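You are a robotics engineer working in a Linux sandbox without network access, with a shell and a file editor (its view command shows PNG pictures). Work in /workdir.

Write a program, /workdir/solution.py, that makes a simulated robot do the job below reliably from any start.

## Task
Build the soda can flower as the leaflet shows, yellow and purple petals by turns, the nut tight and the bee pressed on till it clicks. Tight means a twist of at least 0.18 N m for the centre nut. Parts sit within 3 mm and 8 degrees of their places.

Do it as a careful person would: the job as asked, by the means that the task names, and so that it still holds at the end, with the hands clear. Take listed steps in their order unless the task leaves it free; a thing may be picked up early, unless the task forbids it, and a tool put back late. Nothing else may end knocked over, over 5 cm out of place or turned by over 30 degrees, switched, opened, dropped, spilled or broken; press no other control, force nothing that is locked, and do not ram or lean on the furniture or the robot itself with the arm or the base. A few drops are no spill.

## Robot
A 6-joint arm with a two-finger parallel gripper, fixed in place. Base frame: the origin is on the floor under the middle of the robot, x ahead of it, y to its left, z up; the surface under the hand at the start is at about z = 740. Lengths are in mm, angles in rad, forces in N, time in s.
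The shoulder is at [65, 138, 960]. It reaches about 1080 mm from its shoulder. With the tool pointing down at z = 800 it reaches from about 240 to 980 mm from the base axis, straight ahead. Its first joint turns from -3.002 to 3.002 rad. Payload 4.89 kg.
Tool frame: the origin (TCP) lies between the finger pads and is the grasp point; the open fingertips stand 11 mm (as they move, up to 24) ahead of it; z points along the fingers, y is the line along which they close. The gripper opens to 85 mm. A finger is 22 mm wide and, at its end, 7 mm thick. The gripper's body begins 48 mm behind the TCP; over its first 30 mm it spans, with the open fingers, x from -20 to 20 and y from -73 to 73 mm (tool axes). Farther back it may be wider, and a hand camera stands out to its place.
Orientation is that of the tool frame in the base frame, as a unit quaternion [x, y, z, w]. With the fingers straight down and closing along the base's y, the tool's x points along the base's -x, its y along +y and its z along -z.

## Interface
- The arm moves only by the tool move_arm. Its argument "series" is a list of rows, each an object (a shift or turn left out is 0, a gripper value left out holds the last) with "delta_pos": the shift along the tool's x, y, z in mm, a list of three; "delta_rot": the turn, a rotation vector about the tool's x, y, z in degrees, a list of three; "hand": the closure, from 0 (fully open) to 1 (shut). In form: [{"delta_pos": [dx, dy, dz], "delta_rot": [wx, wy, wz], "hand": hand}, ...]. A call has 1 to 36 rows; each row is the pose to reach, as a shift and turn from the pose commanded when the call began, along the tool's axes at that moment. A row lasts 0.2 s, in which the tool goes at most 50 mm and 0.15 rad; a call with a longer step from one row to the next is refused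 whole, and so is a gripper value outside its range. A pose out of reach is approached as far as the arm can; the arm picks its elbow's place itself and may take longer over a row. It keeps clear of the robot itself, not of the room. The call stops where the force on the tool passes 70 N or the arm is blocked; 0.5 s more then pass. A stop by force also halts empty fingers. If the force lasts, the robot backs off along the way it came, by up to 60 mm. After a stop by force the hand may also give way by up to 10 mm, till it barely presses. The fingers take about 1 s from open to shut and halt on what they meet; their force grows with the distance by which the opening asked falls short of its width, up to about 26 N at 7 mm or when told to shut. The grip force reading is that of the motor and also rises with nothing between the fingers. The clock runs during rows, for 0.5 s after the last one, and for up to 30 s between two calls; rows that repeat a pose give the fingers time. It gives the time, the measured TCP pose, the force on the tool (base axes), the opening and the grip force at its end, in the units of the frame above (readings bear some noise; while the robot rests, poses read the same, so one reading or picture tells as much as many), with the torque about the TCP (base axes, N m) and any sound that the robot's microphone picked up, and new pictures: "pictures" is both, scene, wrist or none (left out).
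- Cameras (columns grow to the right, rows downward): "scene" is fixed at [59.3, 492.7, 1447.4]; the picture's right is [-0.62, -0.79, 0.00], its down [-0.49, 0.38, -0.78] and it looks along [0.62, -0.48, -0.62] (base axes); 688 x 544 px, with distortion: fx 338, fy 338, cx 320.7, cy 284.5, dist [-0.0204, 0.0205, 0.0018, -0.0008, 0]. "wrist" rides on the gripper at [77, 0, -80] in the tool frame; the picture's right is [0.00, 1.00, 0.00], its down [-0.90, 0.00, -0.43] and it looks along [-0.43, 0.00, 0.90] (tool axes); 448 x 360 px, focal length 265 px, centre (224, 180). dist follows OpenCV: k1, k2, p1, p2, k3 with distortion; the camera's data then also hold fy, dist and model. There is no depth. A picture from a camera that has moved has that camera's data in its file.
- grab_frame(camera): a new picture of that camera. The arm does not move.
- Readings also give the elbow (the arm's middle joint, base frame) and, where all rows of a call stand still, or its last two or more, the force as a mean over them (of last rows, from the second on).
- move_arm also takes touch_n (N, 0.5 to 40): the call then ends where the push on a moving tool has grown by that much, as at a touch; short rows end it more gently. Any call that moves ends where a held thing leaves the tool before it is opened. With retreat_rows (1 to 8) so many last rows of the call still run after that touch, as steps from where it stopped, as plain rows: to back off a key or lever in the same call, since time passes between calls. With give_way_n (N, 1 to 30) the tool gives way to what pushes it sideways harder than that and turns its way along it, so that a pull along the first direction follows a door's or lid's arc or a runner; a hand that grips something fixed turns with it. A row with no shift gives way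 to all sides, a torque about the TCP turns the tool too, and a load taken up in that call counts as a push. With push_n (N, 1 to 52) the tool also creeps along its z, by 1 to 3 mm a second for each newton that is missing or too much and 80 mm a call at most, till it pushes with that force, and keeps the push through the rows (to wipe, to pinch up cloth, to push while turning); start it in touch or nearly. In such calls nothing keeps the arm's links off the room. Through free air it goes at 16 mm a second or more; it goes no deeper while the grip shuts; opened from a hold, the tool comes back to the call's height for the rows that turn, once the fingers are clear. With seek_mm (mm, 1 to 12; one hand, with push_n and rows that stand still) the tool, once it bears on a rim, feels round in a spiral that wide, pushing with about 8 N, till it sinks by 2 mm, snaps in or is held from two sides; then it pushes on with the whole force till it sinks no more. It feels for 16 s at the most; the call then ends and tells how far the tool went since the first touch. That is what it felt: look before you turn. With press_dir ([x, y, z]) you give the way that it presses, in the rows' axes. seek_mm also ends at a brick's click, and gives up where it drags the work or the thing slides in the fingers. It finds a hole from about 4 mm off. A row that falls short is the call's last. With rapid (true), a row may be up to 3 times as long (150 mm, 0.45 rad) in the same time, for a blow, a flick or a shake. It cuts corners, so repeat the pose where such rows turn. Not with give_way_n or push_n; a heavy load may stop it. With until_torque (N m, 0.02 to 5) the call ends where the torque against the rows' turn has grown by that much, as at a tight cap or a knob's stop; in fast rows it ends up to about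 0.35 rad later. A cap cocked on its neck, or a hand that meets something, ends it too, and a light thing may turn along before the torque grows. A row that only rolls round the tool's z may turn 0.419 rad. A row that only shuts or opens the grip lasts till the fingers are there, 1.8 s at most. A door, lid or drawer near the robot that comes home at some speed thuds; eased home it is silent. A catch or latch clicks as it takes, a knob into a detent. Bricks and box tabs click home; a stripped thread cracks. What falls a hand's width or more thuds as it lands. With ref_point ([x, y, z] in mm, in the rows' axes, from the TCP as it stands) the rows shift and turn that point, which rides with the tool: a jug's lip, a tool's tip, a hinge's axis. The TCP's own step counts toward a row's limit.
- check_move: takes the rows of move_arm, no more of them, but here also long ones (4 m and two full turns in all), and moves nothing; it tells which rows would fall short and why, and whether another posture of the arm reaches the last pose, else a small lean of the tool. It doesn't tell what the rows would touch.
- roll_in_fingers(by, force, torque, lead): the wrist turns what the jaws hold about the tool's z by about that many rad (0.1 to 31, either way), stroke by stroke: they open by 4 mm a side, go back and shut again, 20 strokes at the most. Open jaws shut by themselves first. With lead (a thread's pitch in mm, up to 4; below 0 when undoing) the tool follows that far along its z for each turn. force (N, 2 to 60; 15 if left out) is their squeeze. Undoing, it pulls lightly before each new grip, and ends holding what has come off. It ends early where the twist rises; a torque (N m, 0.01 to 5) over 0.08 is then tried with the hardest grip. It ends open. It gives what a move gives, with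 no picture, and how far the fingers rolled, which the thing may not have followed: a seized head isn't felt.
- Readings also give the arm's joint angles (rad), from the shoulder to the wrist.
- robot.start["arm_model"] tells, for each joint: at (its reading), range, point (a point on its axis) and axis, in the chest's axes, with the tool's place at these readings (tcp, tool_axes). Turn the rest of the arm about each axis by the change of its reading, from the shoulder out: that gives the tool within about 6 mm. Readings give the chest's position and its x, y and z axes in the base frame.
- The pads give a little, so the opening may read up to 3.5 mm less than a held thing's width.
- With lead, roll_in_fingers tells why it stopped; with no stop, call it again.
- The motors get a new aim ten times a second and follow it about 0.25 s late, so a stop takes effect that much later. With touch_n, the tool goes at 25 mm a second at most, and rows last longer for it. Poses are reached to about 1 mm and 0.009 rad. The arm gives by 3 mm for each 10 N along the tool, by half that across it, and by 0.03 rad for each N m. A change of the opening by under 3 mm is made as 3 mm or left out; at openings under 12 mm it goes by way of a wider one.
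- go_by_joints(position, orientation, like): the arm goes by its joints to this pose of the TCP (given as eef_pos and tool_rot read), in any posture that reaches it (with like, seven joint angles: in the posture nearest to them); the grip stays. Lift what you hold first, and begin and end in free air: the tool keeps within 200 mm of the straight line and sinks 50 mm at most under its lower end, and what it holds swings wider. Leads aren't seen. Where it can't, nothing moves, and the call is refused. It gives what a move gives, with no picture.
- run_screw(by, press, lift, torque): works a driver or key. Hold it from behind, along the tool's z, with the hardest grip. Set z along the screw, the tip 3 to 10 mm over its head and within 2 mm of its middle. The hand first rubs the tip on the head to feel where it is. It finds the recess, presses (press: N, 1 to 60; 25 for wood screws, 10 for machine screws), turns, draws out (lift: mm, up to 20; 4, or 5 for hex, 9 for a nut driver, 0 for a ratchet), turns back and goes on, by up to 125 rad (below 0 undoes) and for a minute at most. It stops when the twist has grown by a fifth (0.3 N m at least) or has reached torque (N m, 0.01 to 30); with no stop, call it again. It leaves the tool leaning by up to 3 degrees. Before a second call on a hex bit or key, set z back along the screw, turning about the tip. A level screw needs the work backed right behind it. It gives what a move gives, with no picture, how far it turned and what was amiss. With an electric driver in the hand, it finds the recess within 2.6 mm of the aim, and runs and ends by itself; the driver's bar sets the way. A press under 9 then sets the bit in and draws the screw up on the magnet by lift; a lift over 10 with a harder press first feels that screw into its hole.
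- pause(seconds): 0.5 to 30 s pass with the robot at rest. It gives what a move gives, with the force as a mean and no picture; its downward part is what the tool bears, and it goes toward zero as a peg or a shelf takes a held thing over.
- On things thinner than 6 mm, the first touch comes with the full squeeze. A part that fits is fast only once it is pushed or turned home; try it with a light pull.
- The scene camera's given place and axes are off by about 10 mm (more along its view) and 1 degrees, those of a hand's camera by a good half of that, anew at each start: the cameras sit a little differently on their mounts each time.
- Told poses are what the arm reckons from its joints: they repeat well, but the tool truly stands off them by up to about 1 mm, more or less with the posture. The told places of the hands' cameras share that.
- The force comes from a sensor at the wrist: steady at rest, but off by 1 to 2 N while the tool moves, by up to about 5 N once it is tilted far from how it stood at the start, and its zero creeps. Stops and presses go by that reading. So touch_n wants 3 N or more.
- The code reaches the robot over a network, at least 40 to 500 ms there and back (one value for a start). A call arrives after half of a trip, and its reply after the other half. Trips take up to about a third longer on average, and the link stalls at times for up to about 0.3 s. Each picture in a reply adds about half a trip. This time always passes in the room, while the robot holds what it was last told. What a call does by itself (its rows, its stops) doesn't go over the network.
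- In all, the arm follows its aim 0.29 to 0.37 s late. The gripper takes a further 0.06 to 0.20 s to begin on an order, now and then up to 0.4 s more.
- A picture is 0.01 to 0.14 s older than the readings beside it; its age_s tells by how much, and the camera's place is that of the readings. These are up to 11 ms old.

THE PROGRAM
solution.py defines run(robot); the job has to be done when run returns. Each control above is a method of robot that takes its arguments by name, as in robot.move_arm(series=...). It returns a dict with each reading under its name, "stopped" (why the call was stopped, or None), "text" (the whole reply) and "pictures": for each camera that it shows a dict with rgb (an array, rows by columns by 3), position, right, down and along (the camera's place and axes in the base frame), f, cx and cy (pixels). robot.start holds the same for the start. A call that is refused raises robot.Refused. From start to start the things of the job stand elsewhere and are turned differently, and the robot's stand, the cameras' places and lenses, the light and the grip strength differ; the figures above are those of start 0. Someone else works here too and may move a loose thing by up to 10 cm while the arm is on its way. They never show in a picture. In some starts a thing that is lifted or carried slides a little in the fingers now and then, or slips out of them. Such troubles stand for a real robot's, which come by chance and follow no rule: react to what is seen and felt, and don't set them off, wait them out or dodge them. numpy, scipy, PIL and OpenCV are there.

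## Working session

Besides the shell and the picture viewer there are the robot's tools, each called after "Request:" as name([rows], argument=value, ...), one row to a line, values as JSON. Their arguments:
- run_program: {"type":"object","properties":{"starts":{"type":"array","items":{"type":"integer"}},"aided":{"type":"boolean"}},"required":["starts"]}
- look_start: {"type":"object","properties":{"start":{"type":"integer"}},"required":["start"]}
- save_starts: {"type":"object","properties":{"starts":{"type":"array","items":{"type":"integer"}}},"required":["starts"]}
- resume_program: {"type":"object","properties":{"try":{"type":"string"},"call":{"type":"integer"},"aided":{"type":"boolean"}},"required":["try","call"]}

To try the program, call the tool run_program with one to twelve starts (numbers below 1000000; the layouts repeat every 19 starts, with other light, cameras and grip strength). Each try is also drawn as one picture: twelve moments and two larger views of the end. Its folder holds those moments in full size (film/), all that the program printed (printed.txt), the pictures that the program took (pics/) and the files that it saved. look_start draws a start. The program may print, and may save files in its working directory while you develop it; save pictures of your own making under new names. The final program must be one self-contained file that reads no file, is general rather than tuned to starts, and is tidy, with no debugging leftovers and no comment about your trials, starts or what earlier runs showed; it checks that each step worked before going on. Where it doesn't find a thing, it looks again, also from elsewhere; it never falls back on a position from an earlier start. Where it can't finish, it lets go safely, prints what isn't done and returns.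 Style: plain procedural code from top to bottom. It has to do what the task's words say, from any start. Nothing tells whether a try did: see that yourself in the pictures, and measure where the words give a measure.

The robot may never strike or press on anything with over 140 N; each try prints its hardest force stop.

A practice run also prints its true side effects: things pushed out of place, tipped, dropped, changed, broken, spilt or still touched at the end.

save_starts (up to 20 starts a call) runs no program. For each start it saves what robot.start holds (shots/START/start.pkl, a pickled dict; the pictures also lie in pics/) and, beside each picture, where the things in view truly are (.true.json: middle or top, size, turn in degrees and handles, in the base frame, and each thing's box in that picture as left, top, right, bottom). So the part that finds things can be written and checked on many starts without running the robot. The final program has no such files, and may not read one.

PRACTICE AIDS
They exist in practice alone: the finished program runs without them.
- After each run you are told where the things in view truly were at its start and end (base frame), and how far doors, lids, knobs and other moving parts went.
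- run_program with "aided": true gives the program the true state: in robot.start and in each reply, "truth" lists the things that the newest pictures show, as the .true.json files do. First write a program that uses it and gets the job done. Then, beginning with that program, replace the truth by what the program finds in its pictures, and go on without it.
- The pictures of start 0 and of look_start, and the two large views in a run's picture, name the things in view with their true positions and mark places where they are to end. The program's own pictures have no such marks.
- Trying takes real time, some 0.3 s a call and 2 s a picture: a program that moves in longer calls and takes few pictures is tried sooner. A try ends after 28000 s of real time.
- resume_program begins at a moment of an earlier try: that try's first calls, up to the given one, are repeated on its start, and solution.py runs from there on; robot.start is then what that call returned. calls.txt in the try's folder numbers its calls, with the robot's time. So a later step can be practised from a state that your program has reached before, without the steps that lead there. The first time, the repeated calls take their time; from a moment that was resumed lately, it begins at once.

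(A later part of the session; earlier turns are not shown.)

View /workdir/v/a.png

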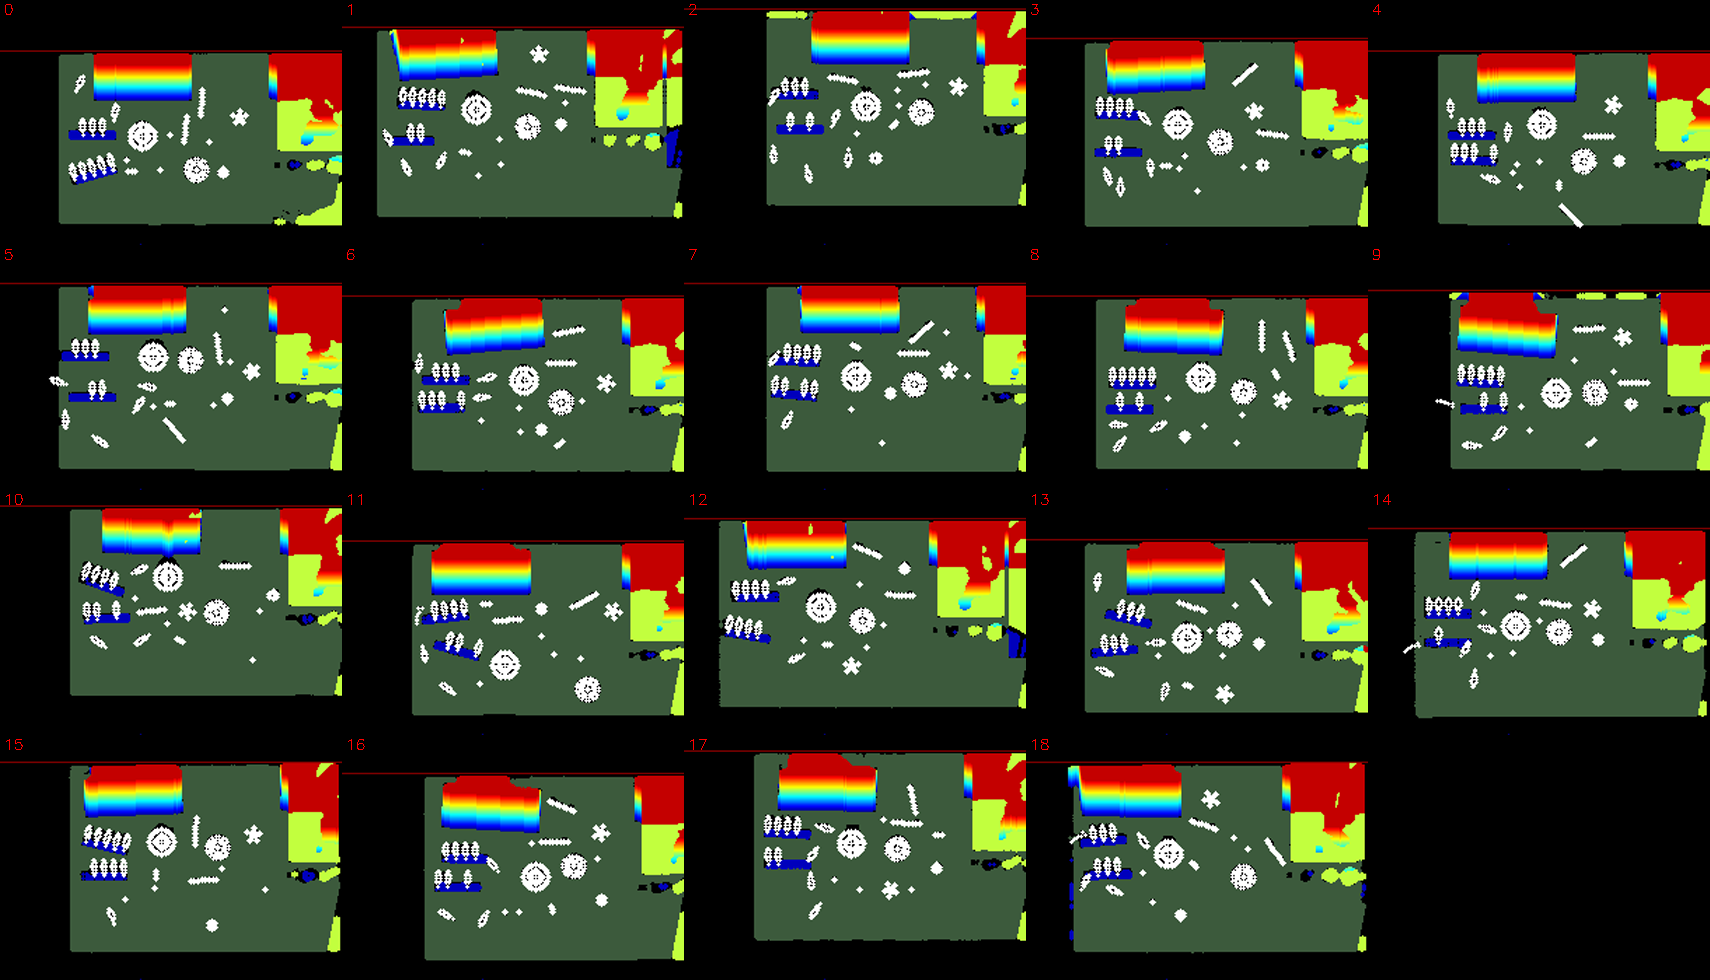

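```bash
cd /workdir && ls && cat src/10_head.py src/20_motion.py
```

```text
cal1.py
col.py
data
dev.py
found.pkl
lib0.py
mont.py
mos.py
petalfit.py
pics
runs
shots
solution.py
src
start0
t1.py
t2.py
t3.py
tl.py
v
"""Builds the soda can flower with one arm and its wrist camera.

Lengths are in mm, angles in degrees unless a name says otherwise. A pose is a
pair (position, rotation matrix) in the base frame.
"""
from types import SimpleNamespace

import cv2
import numpy as np
from scipy.optimize import least_squares
from scipy.spatial import cKDTree
from scipy.spatial.distance import cdist
from scipy.spatial.transform import Rotation

# ---------------------------------------------------------------- geometry

UP = np.array([0.0, 0.0, 1.0])
TOOL_DOWN = np.diag([-1.0, 1.0, -1.0])
CAMERA_AT = np.array([77.0, 0.0, -80.0])
CAMERA_AXES = np.array([[0.0, 1.0, 0.0], [-0.9028, 0.0, -0.43], [-0.43, 0.0, 0.9028]]).T

state = SimpleNamespace()


class Stuck(Exception):
    """The job cannot go on."""


def unit(v):
    return v / (np.linalg.norm(v, axis=-1, keepdims=True) + 1e-12)


def wrap(angle, period=360.0):
    return (angle + period / 2) % period - period / 2


def turn(vector):
    """Rotation matrix of a rotation vector in degrees."""
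    return Rotation.from_rotvec(np.radians(vector)).as_matrix()


def heading(v):
    return np.degrees(np.arctan2(v[1], v[0]))


def spoke(angle):
    """Level unit vectors at these headings."""
    a = np.radians(angle)
    return np.stack([np.cos(a), np.sin(a), 0.0 * a], -1)


def angle_between(a, b):
    return np.degrees(np.arccos(np.clip(unit(a) @ unit(b), -1, 1)))


def level(point, z):
    return np.array([point[0], point[1], z], float)


def apart(a, b):
    return np.hypot(a[0] - b[0], a[1] - b[1])


def attitude(yaw, pitch=0.0, roll=0.0):
    return turn([0, 0, yaw]) @ turn([0, pitch, 0]) @ turn([roll, 0, 0])


def compose(outer, inner):
    return outer[0] + outer[1] @ inner[0], outer[1] @ inner[1]


def inverse(pose):
    return -pose[1].T @ pose[0], pose[1].T


def shifted(pose, shift):
    return pose[0] + shift, pose[1]


def backed(pose, distance):
    """The tool pose drawn back along its fingers."""
    return shifted(pose, -distance * pose[1][:, 2])


def swing(a, b):
    """The angle between two orientations."""
    return np.degrees(np.arccos(np.clip((np.trace(a.T @ b) - 1) / 2, -1, 1)))


def downward(yaw=0.0, pitch=0.0):
    """Tool pointing down; its camera looks along the heading yaw, raised by pitch."""
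    return attitude(yaw, -pitch) @ TOOL_DOWN


def fingertip(gap):
    """How far the fingertips stand ahead of the TCP at this opening."""
    return np.interp(gap, [0, 14, 26, 43, 60, 85], [24.0, 24.1, 23.7, 22.2, 19.0, 11.0])


# ---------------------------------------------------------------- arm

def arm_posture(p, R):
    """First and last joint angle, spare reach, and points along the wrist and forearm."""
    centre = p - 242 * R[:, 2]
    out = centre - state.shoulder
    first = heading(out) - np.degrees(np.arcsin(min(1.0, 133.5 / np.hypot(out[0], out[1]))))
    side = spoke(first + 90)
    inward = unit(np.cross(side, R[:, 2]))
    last = np.degrees(np.arctan2(np.cross(inward, R[:, 0]) @ R[:, 2], inward @ R[:, 0]))
    knuckle = centre + 100 * inward
    forearm_end = knuckle - 133.5 * side
    span = np.linalg.norm(forearm_end - state.shoulder)
    links = np.array([centre, knuckle, knuckle - 70 * side, forearm_end])
    return first, last, min(812 - span, span - 190), links


def lean_and_yaw(p, R):
    """Splits an orientation into a lean from the vertical and a yaw that the last joint can follow."""
    axis = np.cross(-UP, R[:, 2])
    lean = unit(axis) * angle_between(-UP, R[:, 2])
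    yaw = heading((turn(-lean) @ R @ TOOL_DOWN)[:, 0])
    first, last, _, _ = arm_posture(p, R)
    return lean, first - last + wrap(yaw - first + last)


def poses_between(start, end, step=45.0):
    (p0, R0), (p1, R1) = start, end
    lean0, yaw0 = lean_and_yaw(p0, R0)
    lean1, yaw1 = lean_and_yaw(p1, R1)
    sweep = np.linalg.norm(lean1 - lean0) + abs(yaw1 - yaw0)
    count = int(max(1, np.ceil(np.linalg.norm(p1 - p0) / step), np.ceil(sweep / 7.8)))
    return [(p0 + s * (p1 - p0), turn(lean0 + s * (lean1 - lean0)) @ downward(yaw0 + s * (yaw1 - yaw0)))
            for s in np.arange(1, count + 1) / count]


def tool_pose():
    return np.array(state.reply["eef_pos"], float), Rotation.from_quat(state.reply["tool_rot"]).as_matrix()


def finger_gap():
    return state.reply["finger_gap"]


def take_reply(reply, aim=None):
    """Keeps the reply and follows the commanded pose, which the rows are counted from."""
    state.reply = reply
    p, R = tool_pose()
    if aim is None or reply["stopped"] or np.linalg.norm(p - aim[0]) > 2.5:
        state.aim = (p, R)
    else:
        drift = Rotation.from_matrix(R @ aim[1].T).as_rotvec(degrees=True)
        state.aim = (aim[0] + 0.3 * (p - aim[0]), turn(0.3 * drift) @ aim[1])
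    return reply


def run_poses(poses, gap=None, look=False, **options):
    """Drives through the poses; tells whether the arm got to the end."""
    for begin in range(0, len(poses), 36):
        p0, R0 = state.aim
        part = poses[begin:begin + 36]
        rows = [{"delta_pos": (R0.T @ (p - p0)).tolist(),
                 "delta_rot": Rotation.from_matrix(R0.T @ R).as_rotvec(degrees=True).tolist()} for p, R in part]
        if gap is not None:
            for row in rows:
                row["hand"] = float(np.clip(1 - gap / 85, 0, 1))
        pictures = "wrist" if look and begin + 36 >= len(poses) else "none"
        reply = take_reply(state.robot.move_arm(series=rows, pictures=pictures, **options), part[-1])
        if reply["stopped"] or np.linalg.norm(tool_pose()[0] - part[-1][0]) > 8:
            return False
    return True


def move(pose, step=45.0, **options):
    """Straight move of the TCP."""
    poses = poses_between(state.aim, pose, step)
    return run_poses(poses + poses[-1:], **options)


def feel(pose, step=4.5):
    """Slow straight move that ends at a touch; tells whether it met nothing."""
    return run_poses(poses_between(state.aim, pose, step), touch_n=4)


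def set_gap(gap, look=False):
    run_poses([state.aim], gap=gap, look=look)
    return finger_gap()
```

```bash
cd /workdir && cat src/30_vision.py src/40_parts.py
```

```text
# ---------------------------------------------------------------- pictures

# Colours as (log red/green, log blue/green, log green), each relative to the table top.
PALETTE = {
    "table": [(0.0, 0.0, 0.1), (0.0, -0.01, -0.35), (0.01, -0.01, -0.8)],
    "white": [(0.11, 0.11, 0.3)],
    "grey": [(0.125, 0.08, -0.15), (0.12, 0.08, -0.5)],
    "wood": [(0.25, -0.17, 0.15), (0.17, -0.06, 0.25), (0.31, -0.33, -0.3), (0.2, -0.42, -0.45)],
    "yellow": [(0.2, -1.2, -0.1), (0.13, -0.62, 0.25)],
    "green": [(-0.62, -0.46, -0.2), (-0.4, -0.25, -0.9), (-0.3, -0.27, 0.0)],
    "purple": [(0.45, 0.65, -0.85), (0.3, 0.42, 0.0)],
    "brown": [(0.35, 0.0, -0.85), (0.25, 0.05, -0.7), (0.26, -0.05, -1.2)],
    "clay": [(0.62, -0.3, -0.2)],
    "black": [(0.12, 0.08, -1.55)],
}
FLAGS = {name: 1 << index for index, name in enumerate([*PALETTE, "dark", "hidden"])}
HIDDEN = FLAGS["hidden"]


def log_colours(rgb):
    red, green, blue = cv2.split(np.log(rgb.astype(np.float32) + 12))
    return cv2.merge([red - green, blue - green, green])


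def table_tint(pictures):
    """The commonest greenish tint in the pictures."""
    tints = np.concatenate([log_colours(rgb[:220:4, ::4]).reshape(-1, 3)[:, :2] for rgb in pictures])
    tint = np.median(tints[(tints[:, 0] < 0) & (tints[:, 1] < 0.05)], 0)
    return np.median(tints[np.linalg.norm(tints - tint, axis=1) < 0.06], 0)


def colour_labels(rgb):
    """Flags each pixel with its nearest colour, and as dark where it is darker than all round it."""
    colours = log_colours(cv2.GaussianBlur(rgb, (0, 0), 0.6))
    colours[..., :2] -= state.tint
    table = np.hypot(colours[..., 0], colours[..., 1]) < 0.06
    colours[..., 2] -= np.percentile(colours[table, 2], 60) if table.sum() > 500 else np.log(170)
    scale = np.float32([1.0, 0.6, 0.25])
    samples = np.float32([sample for name in PALETTE for sample in PALETTE[name]]) * scale
    owner = np.uint16([FLAGS[name] for name in PALETTE for _ in PALETTE[name]])
    nearness = (colours * scale).reshape(-1, 3) @ samples.T - (samples ** 2).sum(1) / 2
    light = cv2.GaussianBlur(rgb.max(2), (0, 0), 0.6)
    dark = light < 0.68 * cv2.morphologyEx(light, cv2.MORPH_CLOSE, disc(13))
    return owner[nearness.argmax(1)].reshape(rgb.shape[:2]) | np.uint16(FLAGS["dark"]) * dark


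def take_view(reply):
    """The wrist picture of a reply, with its colour labels and the pose of tool and camera."""
    picture = reply["pictures"]["wrist"]
    told = np.column_stack([picture["right"], picture["down"], picture["along"]])
    view = SimpleNamespace(p=np.array(reply["eef_pos"], float), R=Rotation.from_matrix(told @ CAMERA_AXES.T).as_matrix(),
                           gap=reply["finger_gap"], f=picture["f"], middle=np.array([picture["cx"], picture["cy"]]),
                           smooth=cv2.GaussianBlur(picture["rgb"].astype(np.float32), (0, 0), 0.7),
                           labels=colour_labels(picture["rgb"]))
    place_camera(view, state.mount)
    half, tip = view.gap / 2, fingertip(view.gap)
    for side in (-1, 1):
        corners = [(x, side * y, z) for x in (-12, 12) for y, z in
                   [(half - 0.7, tip + 1), (half + 8.5, tip + 1), (half + 20, tip - 50), (half - 0.7, tip - 50)]]
        pixels = np.round(project(view, view.p + np.array(corners) @ view.R.T)).astype(np.int32)
        cv2.fillConvexPoly(view.labels, cv2.convexHull(pixels), HIDDEN)
    view.labels[[0, -1]] = view.labels[:, [0, -1]] = HIDDEN
    return view


def place_camera(view, mount):
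    """Sets the view's camera by the mount's error: a shift and a turn in the camera's own axes."""
    axes = view.R @ CAMERA_AXES
    view.eye = view.p + view.R @ CAMERA_AT + axes @ mount[:3]
    view.axes = axes @ turn(mount[3:])


def project(view, points):
    local = (points - view.eye) @ view.axes
    return view.middle + view.f * local[..., :2] / np.maximum(local[..., 2:], 1.0)


def on_level(view, pixels, z):
    """Where the lines of sight through these pixels meet the height z."""
    rays = np.insert((pixels - view.middle) / view.f, 2, 1.0, axis=-1) @ view.axes.T
    return view.eye + rays * (z - view.eye[2]) / np.minimum(rays[..., 2:], -0.05)


def labels_at(view, points):
    pixels = (project(view, points) + 0.5).astype(np.int32)
    rows, columns = view.labels.shape
    return view.labels[pixels[..., 1].clip(0, rows - 1), pixels[..., 0].clip(0, columns - 1)]


def among(labels, names):
    return labels & sum(FLAGS[name] for name in names.split()) > 0


def disc(radius):
    return cv2.getStructuringElement(cv2.MORPH_ELLIPSE, (2 * radius + 1, 2 * radius + 1))


def blobs(view, names, z, least, most):
    """Middles of the patches of these colours that cover so many square mm at the height z."""
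    mask = cv2.morphologyEx(among(view.labels, names).astype(np.uint8), cv2.MORPH_OPEN, np.ones((2, 2), np.uint8))
    found = []
    for contour in cv2.findContours(mask, cv2.RETR_LIST, cv2.CHAIN_APPROX_SIMPLE)[0]:
        if len(contour) > 2 and cv2.contourArea(contour, oriented=True) < 0:
            rim = on_level(view, cv2.convexHull(contour)[:, 0].astype(float), z)
            moments = cv2.moments(rim[:, :2].astype(np.float32))
            if least < moments["m00"] < most:
                found.append([moments["m10"] / moments["m00"], moments["m01"] / moments["m00"], z])
    return found


# ---------------------------------------------------------------- fitting shapes to pictures

def colour_match(marks, positions, rotations, views):
    """For each pose, how well every group of marked points shows its colours: 0 to 1."""
    score = np.ones(len(positions))
    for points, names in marks:
        world = points @ rotations.transpose(0, 2, 1) + positions[:, None]
        labels = np.concatenate([labels_at(view, world) for view in views], 1)
        seen = np.maximum((labels != HIDDEN).sum(1), 0.5 * len(points))
        score *= 0.03 + 0.97 * among(labels, names).sum(1) / seen
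    return score ** (1 / len(marks))


def pose_match(marks, pose, views):
    return colour_match(marks, pose[0][None], pose[1][None], views)[0]


def search_pose(marks, guesses, views, spread, frame=np.eye(3), tries=160):
    """Random search round the best guess; spread holds three shifts and three turns in the frame's axes."""
    positions, rotations = np.array([g[0] for g in guesses]), np.array([g[1] for g in guesses])
    best = colour_match(marks, positions, rotations, views).argmax()
    p, R = positions[best], rotations[best]
    random = np.random.default_rng(0)
    for share in (1.0, 0.7, 0.45, 0.3, 0.18):
        steps = random.normal(size=(tries, 6)) * spread * share
        steps[0] = 0
        steps = (steps.reshape(-1, 3) @ frame.T).reshape(-1, 6)
        scores = colour_match(marks, p + steps[:, :3], turn(steps[:, 3:]) @ R, views)
        step = steps[scores >= max(np.sort(scores)[-8], scores.max() - 0.04)].mean(0)
        p, R = p + step[:3], turn(step[3:]) @ R
    return pose_match(marks, (p, R), views), (p, R)


def edges_near(view, points, tangents, reach):
    """The strongest edge within reach pixels across each point: its pixel, normal and weight."""
    pixels = project(view, points)
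    normals = unit(project(view, points + 0.1 * tangents) - pixels)[:, ::-1] * [-1, 1]
    steps = np.arange(-reach - 1, reach + 1.01, 0.25)
    grid = (pixels[:, None] + normals[:, None] * steps[:, None]).astype(np.float32)
    profile = cv2.remap(view.smooth, grid[..., 0], grid[..., 1], cv2.INTER_CUBIC)
    slope, steps = np.linalg.norm(profile[:, 8:] - profile[:, :-8], axis=2), steps[4:-4]
    peak = (slope * np.exp(-(steps / reach) ** 2 / 2)).argmax(1)
    strength = slope[np.arange(len(peak)), peak]
    crest = (abs(steps - steps[peak][:, None]) <= 1) * np.maximum(slope - 0.6 * strength[:, None], 0) + 1e-9
    offset = (crest * steps).sum(1) / crest.sum(1)
    weight = np.clip((strength - 8) / 35, 0, 1) * (abs(steps[peak]) < reach)
    return pixels + normals * offset[:, None], normals, weight


def visible_outline(outline, pose, view):
    """Points and tangents of the outline, in the base frame, that the fingers leave in view."""
    p, R = pose
    points, tangents = outline(R.T @ (view.eye - p))
    points, tangents = points @ R.T + p, tangents @ R.T
    seen = labels_at(view, points) != HIDDEN
    return points[seen], tangents[seen]


def fit_pose(outline, guess, views, spread, frame=np.eye(3), reaches=(4, 3, 2, 1.5)):
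    """Fits the outline to the edges in the views; gives the share of it that lies on an edge, and the pose."""
    prior = np.kron(np.eye(2), frame) * spread
    x, pose, share = np.zeros(6), guess, 0.0
    for reach in reaches:
        rows, errors, weights = [], [], []
        for view in views:
            points, tangents = visible_outline(outline, pose, view)
            if len(points):
                pixels, normals, weight = edges_near(view, points, tangents, reach)
                here = project(view, points)
                pull = np.stack([((project(view, points + 0.01 * e) - here) * normals).sum(1) * 100 for e in np.eye(3)], 1)
                rows.append(np.hstack([pull, np.radians(np.cross(points - pose[0], pull))]) @ prior)
                errors.append(((pixels - here) * normals).sum(1))
                weights.append(weight)
        if sum(map(len, rows)) < 12:
            return 0.0, guess
        rows, weights = np.vstack(rows), np.concatenate(weights)
        targets = np.concatenate(errors) + rows @ x
        for scale in (reach / 2, reach / 3, reach / 4, reach / 4):
            trust = weights / (1 + ((targets - rows @ x) / scale) ** 2)
            x = np.linalg.solve(rows.T * trust @ rows + np.eye(6), rows.T @ (trust * targets))
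        step = prior @ x
        pose = guess[0] + step[:3], turn(step[3:]) @ guess[1]
        share = np.mean((abs(targets - rows @ x) < 0.9) & (weights > 0.15))
    return share, pose


# ---------------------------------------------------------------- shapes of the parts
# A ring part's origin is the middle of its underside. A petal's origin is the foot of its
# knob, with z up the knob and x towards the blade.

TABLE_Z, STEM_TOP, HUB_THICK, SLOT_RADIUS = 740.0, 934.0, 14.0, 44.0
KNOB_RADIUS, KNOB_HEIGHT = 6.3, 16.7
BLADE_X = [7, 14, 22, 30, 38, 46, 54, 60, 65, 68]
BLADE_HALF = [4.63, 7.97, 11.56, 14.43, 15.95, 15.56, 13.01, 9.31, 5.0, 1.91]
BLADE_Z = [2.92, 5.35, 8.06, 10.6, 12.67, 14.22, 15.17, 15.52, 15.7, 15.41]


def ring(radius, z, count=12, first=0.0):
    return radius * spoke(first + np.arange(count) * 360 / count) + z * UP


def arms(radii, z, count):
    return np.vstack([ring(radius, z, count) for radius in radii])


def arc(radius, z, angles):
    return radius * spoke(angles) + z * UP, spoke(angles + 90)


def circle(radius, z, count=28):
    return arc(radius, z, np.arange(count) * 360 / count)


def flanks(radius, heights, eye):
    """The two sides of an upright cylinder as the eye sees them."""
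    aside = np.degrees(np.arccos(min(1.0, radius / np.hypot(eye[0], eye[1]))))
    points = np.array([radius * spoke(heading(eye) + s * aside) + z * UP for s in (-1, 1) for z in heights])
    return points, np.tile(UP, (len(points), 1))


def joined(*curves):
    return np.vstack([c[0] for c in curves]), np.vstack([c[1] for c in curves])


def blade(xs, across, margin=0.0):
    """Points on a petal's blade; across runs from -1 to 1."""
    return np.array([[x, a * (np.interp(x, BLADE_X, BLADE_HALF) + margin), np.interp(x, BLADE_X, BLADE_Z)]
                     for x in xs for a in across])


def knob_outline(eye):
    far_top = arc(KNOB_RADIUS - 0.2, KNOB_HEIGHT - 0.2, heading(-eye) + np.linspace(-70, 70, 11))
    near_foot = arc(KNOB_RADIUS, 0.0, heading(eye) + np.linspace(-60, 60, 7))
    return joined(far_top, near_foot, flanks(KNOB_RADIUS, np.linspace(3, 15, 7), eye))


def tab_outline(eye):
    """The tab's two outer edges and the lower end of the face that is turned to the eye."""
    corners = np.array([(x, y, 0.0) for x in (-4.7, 4.7) for y in (-2.2, 2.2)])
    corners = corners[np.argsort(np.cross(unit(eye), unit(eye - corners))[:, 2])]
    sides = [corner + z * UP for corner in corners[[0, -1]] for z in (-10, -8, -6, -4)]
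    near = np.sign(eye[0]) * np.array([4.7, 0, 0]) if abs(eye[0]) > abs(eye[1]) else np.sign(eye[1]) * np.array([0, 2.2, 0])
    along = unit(np.cross(UP, near))
    return np.array(sides + [near + s * along - 12 * UP for s in (-1, 0, 1)]), np.array([UP] * 8 + [along] * 3)


def petal_outline(eye):
    xs = np.linspace(10, 64, 19)
    return joined((blade(xs, (-1, 1)), unit(blade(xs + 2, (-1, 1)) - blade(xs - 2, (-1, 1)))), knob_outline(eye))


def slot_outline(index):
    out, along = spoke(36 * index), spoke(36 * index + 90)
    points = [(SLOT_RADIUS + r) * out + s * 2.9 * along for r in (-2.5, 0, 2.5) for s in (-1, 1)]
    points += [(SLOT_RADIUS + r) * out + s * along for r in (-5.2, 5.2) for s in (-0.7, 0.7)]
    return np.array(points) + (HUB_THICK - 0.5) * UP, np.array([out] * 6 + [along] * 4)


def hub_outline(eye, free=range(10)):
    rim = arc(54.2, HUB_THICK, np.array([36.0 * index + d for index in range(10)
                                         for d in ((-13, -5, 5, 13) if index in free else (-15, -12, 12, 15))]))
    return joined(rim, *[slot_outline(index) for index in free])


def wing_points(grow, count):
    a = np.radians(np.arange(count) * 360 / count)
    return np.vstack([np.column_stack([-1.0 + grow * 7.0 * np.cos(a), side * (12.2 + grow * 10.8 * np.sin(a)),
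                                       27.4 + 0 * a]) for side in (-1, 1)])


def bee_outline(eye):
    points = wing_points(1.0, 20)
    tangents = np.vstack([np.roll(wing, 1, 0) - np.roll(wing, -1, 0) for wing in np.split(points, 2)])
    return points, unit(tangents)


def stand_outline(eye):
    return joined(circle(66.0, 54.0, 48), circle(57.0, 53.0, 32))


def stem_outline(eye):
    top = STEM_TOP - TABLE_Z
    return joined(flanks(4.0, top - np.arange(3, 28, 2), eye), arc(3.2, top, heading(-eye) + np.linspace(-50, 50, 7)))


KNOB_MARKS = np.vstack([ring(3.5, z, 4) for z in (4, 9, 14)])
ANY_BUT = {name: " ".join(other for other in PALETTE if other != name) for name in PALETTE}


def petal_marks(colour):
    return [(KNOB_MARKS, "brown black"),
            (blade((14, 20, 27, 34, 41, 48, 54), (-0.7, -0.25, 0.25, 0.7)), colour + " white"),
            (blade((16, 24, 32, 40, 48, 56, 63), (-1, 1), 3.5), ANY_BUT[colour].replace("white", ""))]


# marks: groups of points with the colours they show. seeds: colours, height and area of the patch
# that gives a part away. period: the turn after which it looks the same. width, opening, tips: how
# it is gripped. bulk: spheres (x, y, z, radius) that cover it.
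SHAPES = {
    "spacer": SimpleNamespace(
        marks=[(ring(7, 16), "wood yellow"), (ring(1.2, 15, 4), "dark"), (ring(19, 8), "table")],
        outline=lambda eye: joined(circle(8.5, 16), circle(4.4, 15, 16)), seeds=[("wood yellow", 9, 120, 700)],
        period=0, height=16, width=16.5, opening=34, tips=5, bulk=[(0, 0, 8, 11)]),
    "leaves": SimpleNamespace(
        marks=[(np.array([(s * x, y, 7) for s in (-1, 1) for x in (30, 40, 50) for y in (-6, 0, 6)]), "green white"),
               (ring(7.2, 12), "green"), (ring(1.2, 11, 4), "dark"),
               (np.array([(x, s * y, 7) for s in (-1, 1) for x, y in ((-45, 21), (-18, 16), (0, 19), (18, 16), (45, 21))]), "table")],
        outline=lambda eye: joined(circle(9, 12), circle(4.4, 11, 16)), seeds=[("green white", 8, 1500, 4200)],
        period=180, height=12, width=17.9, opening=34, tips=4, bulk=[(x, 0, 6, 14) for x in range(-56, 57, 16)]),
    "calyx": SimpleNamespace(
        marks=[(arms((17, 23, 29), 9, 5), "green white"), (ring(7.2, 16), "green"), (ring(1.2, 15, 4), "dark"),
               (np.vstack([ring(30, 9, 5, 36), ring(48, 9, 10)]), "table")],
        outline=lambda eye: joined(circle(9, 16), circle(4.4, 15, 16)), seeds=[("green white", 9, 1500, 4800)],
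        period=72, height=16, width=17.7, opening=30, tips=9, bulk=[(*point, 13) for point in arms((10, 28), 6, 5)]),
    "hub": SimpleNamespace(
        marks=[(np.vstack([ring(28, 14), ring(46, 14, 10, 18)]), "wood yellow white"),
               (arms((42, 44, 46), 13.5, 10), "dark"), (ring(66, 7, 16), ANY_BUT["wood"])],
        outline=hub_outline, seeds=[("wood white", 12, 7500, 13000)],
        period=36, height=26, width=26, opening=42, tips=16, bulk=[(*point, 7) for point in arms((24, 37, 48), 7, 20)] + [(0, 0, 13, 14)]),
    "dome": SimpleNamespace(
        marks=[(arms((9, 17), 14, 8), "white grey"), (ring(1.2, 13.6, 4), "dark"), (ring(35, 8, 16), "table")],
        outline=lambda eye: joined(circle(4.4, 13.6), circle(21.5, 16)), seeds=[("white grey", 12, 1100, 3200)],
        period=0, height=16, width=52, opening=68, tips=6, bulk=[(*point, 13) for point in ring(15, 8, 6)]),
    "nut": SimpleNamespace(
        marks=[(ring(10, 14), "brown"), (ring(1.2, 13.5, 4), "dark"), (ring(23, 8, 16), "table")],
        outline=lambda eye: joined(circle(13.7, 14, 36), circle(4.2, 14, 16)), seeds=[("brown black", 9, 450, 1300)],
        period=0, height=14, width=27.5, opening=44, tips=3.5, bulk=[(0, 0, 7, 15)]),
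    "bee": SimpleNamespace(
        marks=[(wing_points(0.55, 8), "white"), (ring(1.8, 21, 5) + [11.6, 0, 0], "dark"),
               (ring(1.8, 21, 5) + [-9.5, 0, 0], "yellow wood"), (ring(34, 20, 16), "table")],
        outline=bee_outline, seeds=[("white yellow", 26, 120, 1300)],
        period=360, height=29, width=47.6, opening=66, tips=12, bulk=[(0, y, 22, 12) for y in (-13, 0, 13)] + [(0, 0, 8, 10)]),
    "stand": SimpleNamespace(
        marks=[(ring(61.5, 54, 24), "clay"), (arms((25, 45), 52, 8), "grey")],
        outline=stand_outline, seeds=[("clay", 50, 11000, 20000)], period=0,
        bulk=[(*point, 14) for z in (14, 40) for point in arms((25, 52), z, 20)] + [(0, 0, z, 5) for z in range(60, 191, 10)]),
}
for colour in ("yellow", "purple"):
    SHAPES[colour] = SimpleNamespace(
        marks=petal_marks(colour), outline=petal_outline, seeds=[(colour, 22, 250, 2200)], period=360, width=12.7, opening=21,
        tips=6.5, bulk=[(0, 0, 9, 8), (0, 0, -6, 6)] + [(*point, 6) for point in blade(range(16, 68, 10), (-0.6, 0.6))])
# A petal on its side shows little more than knob and tab from above.
SHAPES["lying"] = SimpleNamespace(
    **{**vars(SHAPES["yellow"]), "seeds": [("wood", 15, 40, 330), ("brown", 15, 80, 400)], "outline": lambda eye: joined(knob_outline(eye), tab_outline(eye)),
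       "marks": [(KNOB_MARKS, "brown black"), (np.array([(x, 0, z) for x in (-2.5, 2.5) for z in (-9, -6, -3)]), "wood"),
                 (np.array([(x, 0, z) for x in (-13, 13) for z in (-10, -4, 13, 19)] + [(0, 0, 26)]), "table"),
                 (np.array([(x, 0, z) for x in (-9, 9) for z in (-10, -6)] + [(0, 0, -17)]), ANY_BUT["wood"])]})
```

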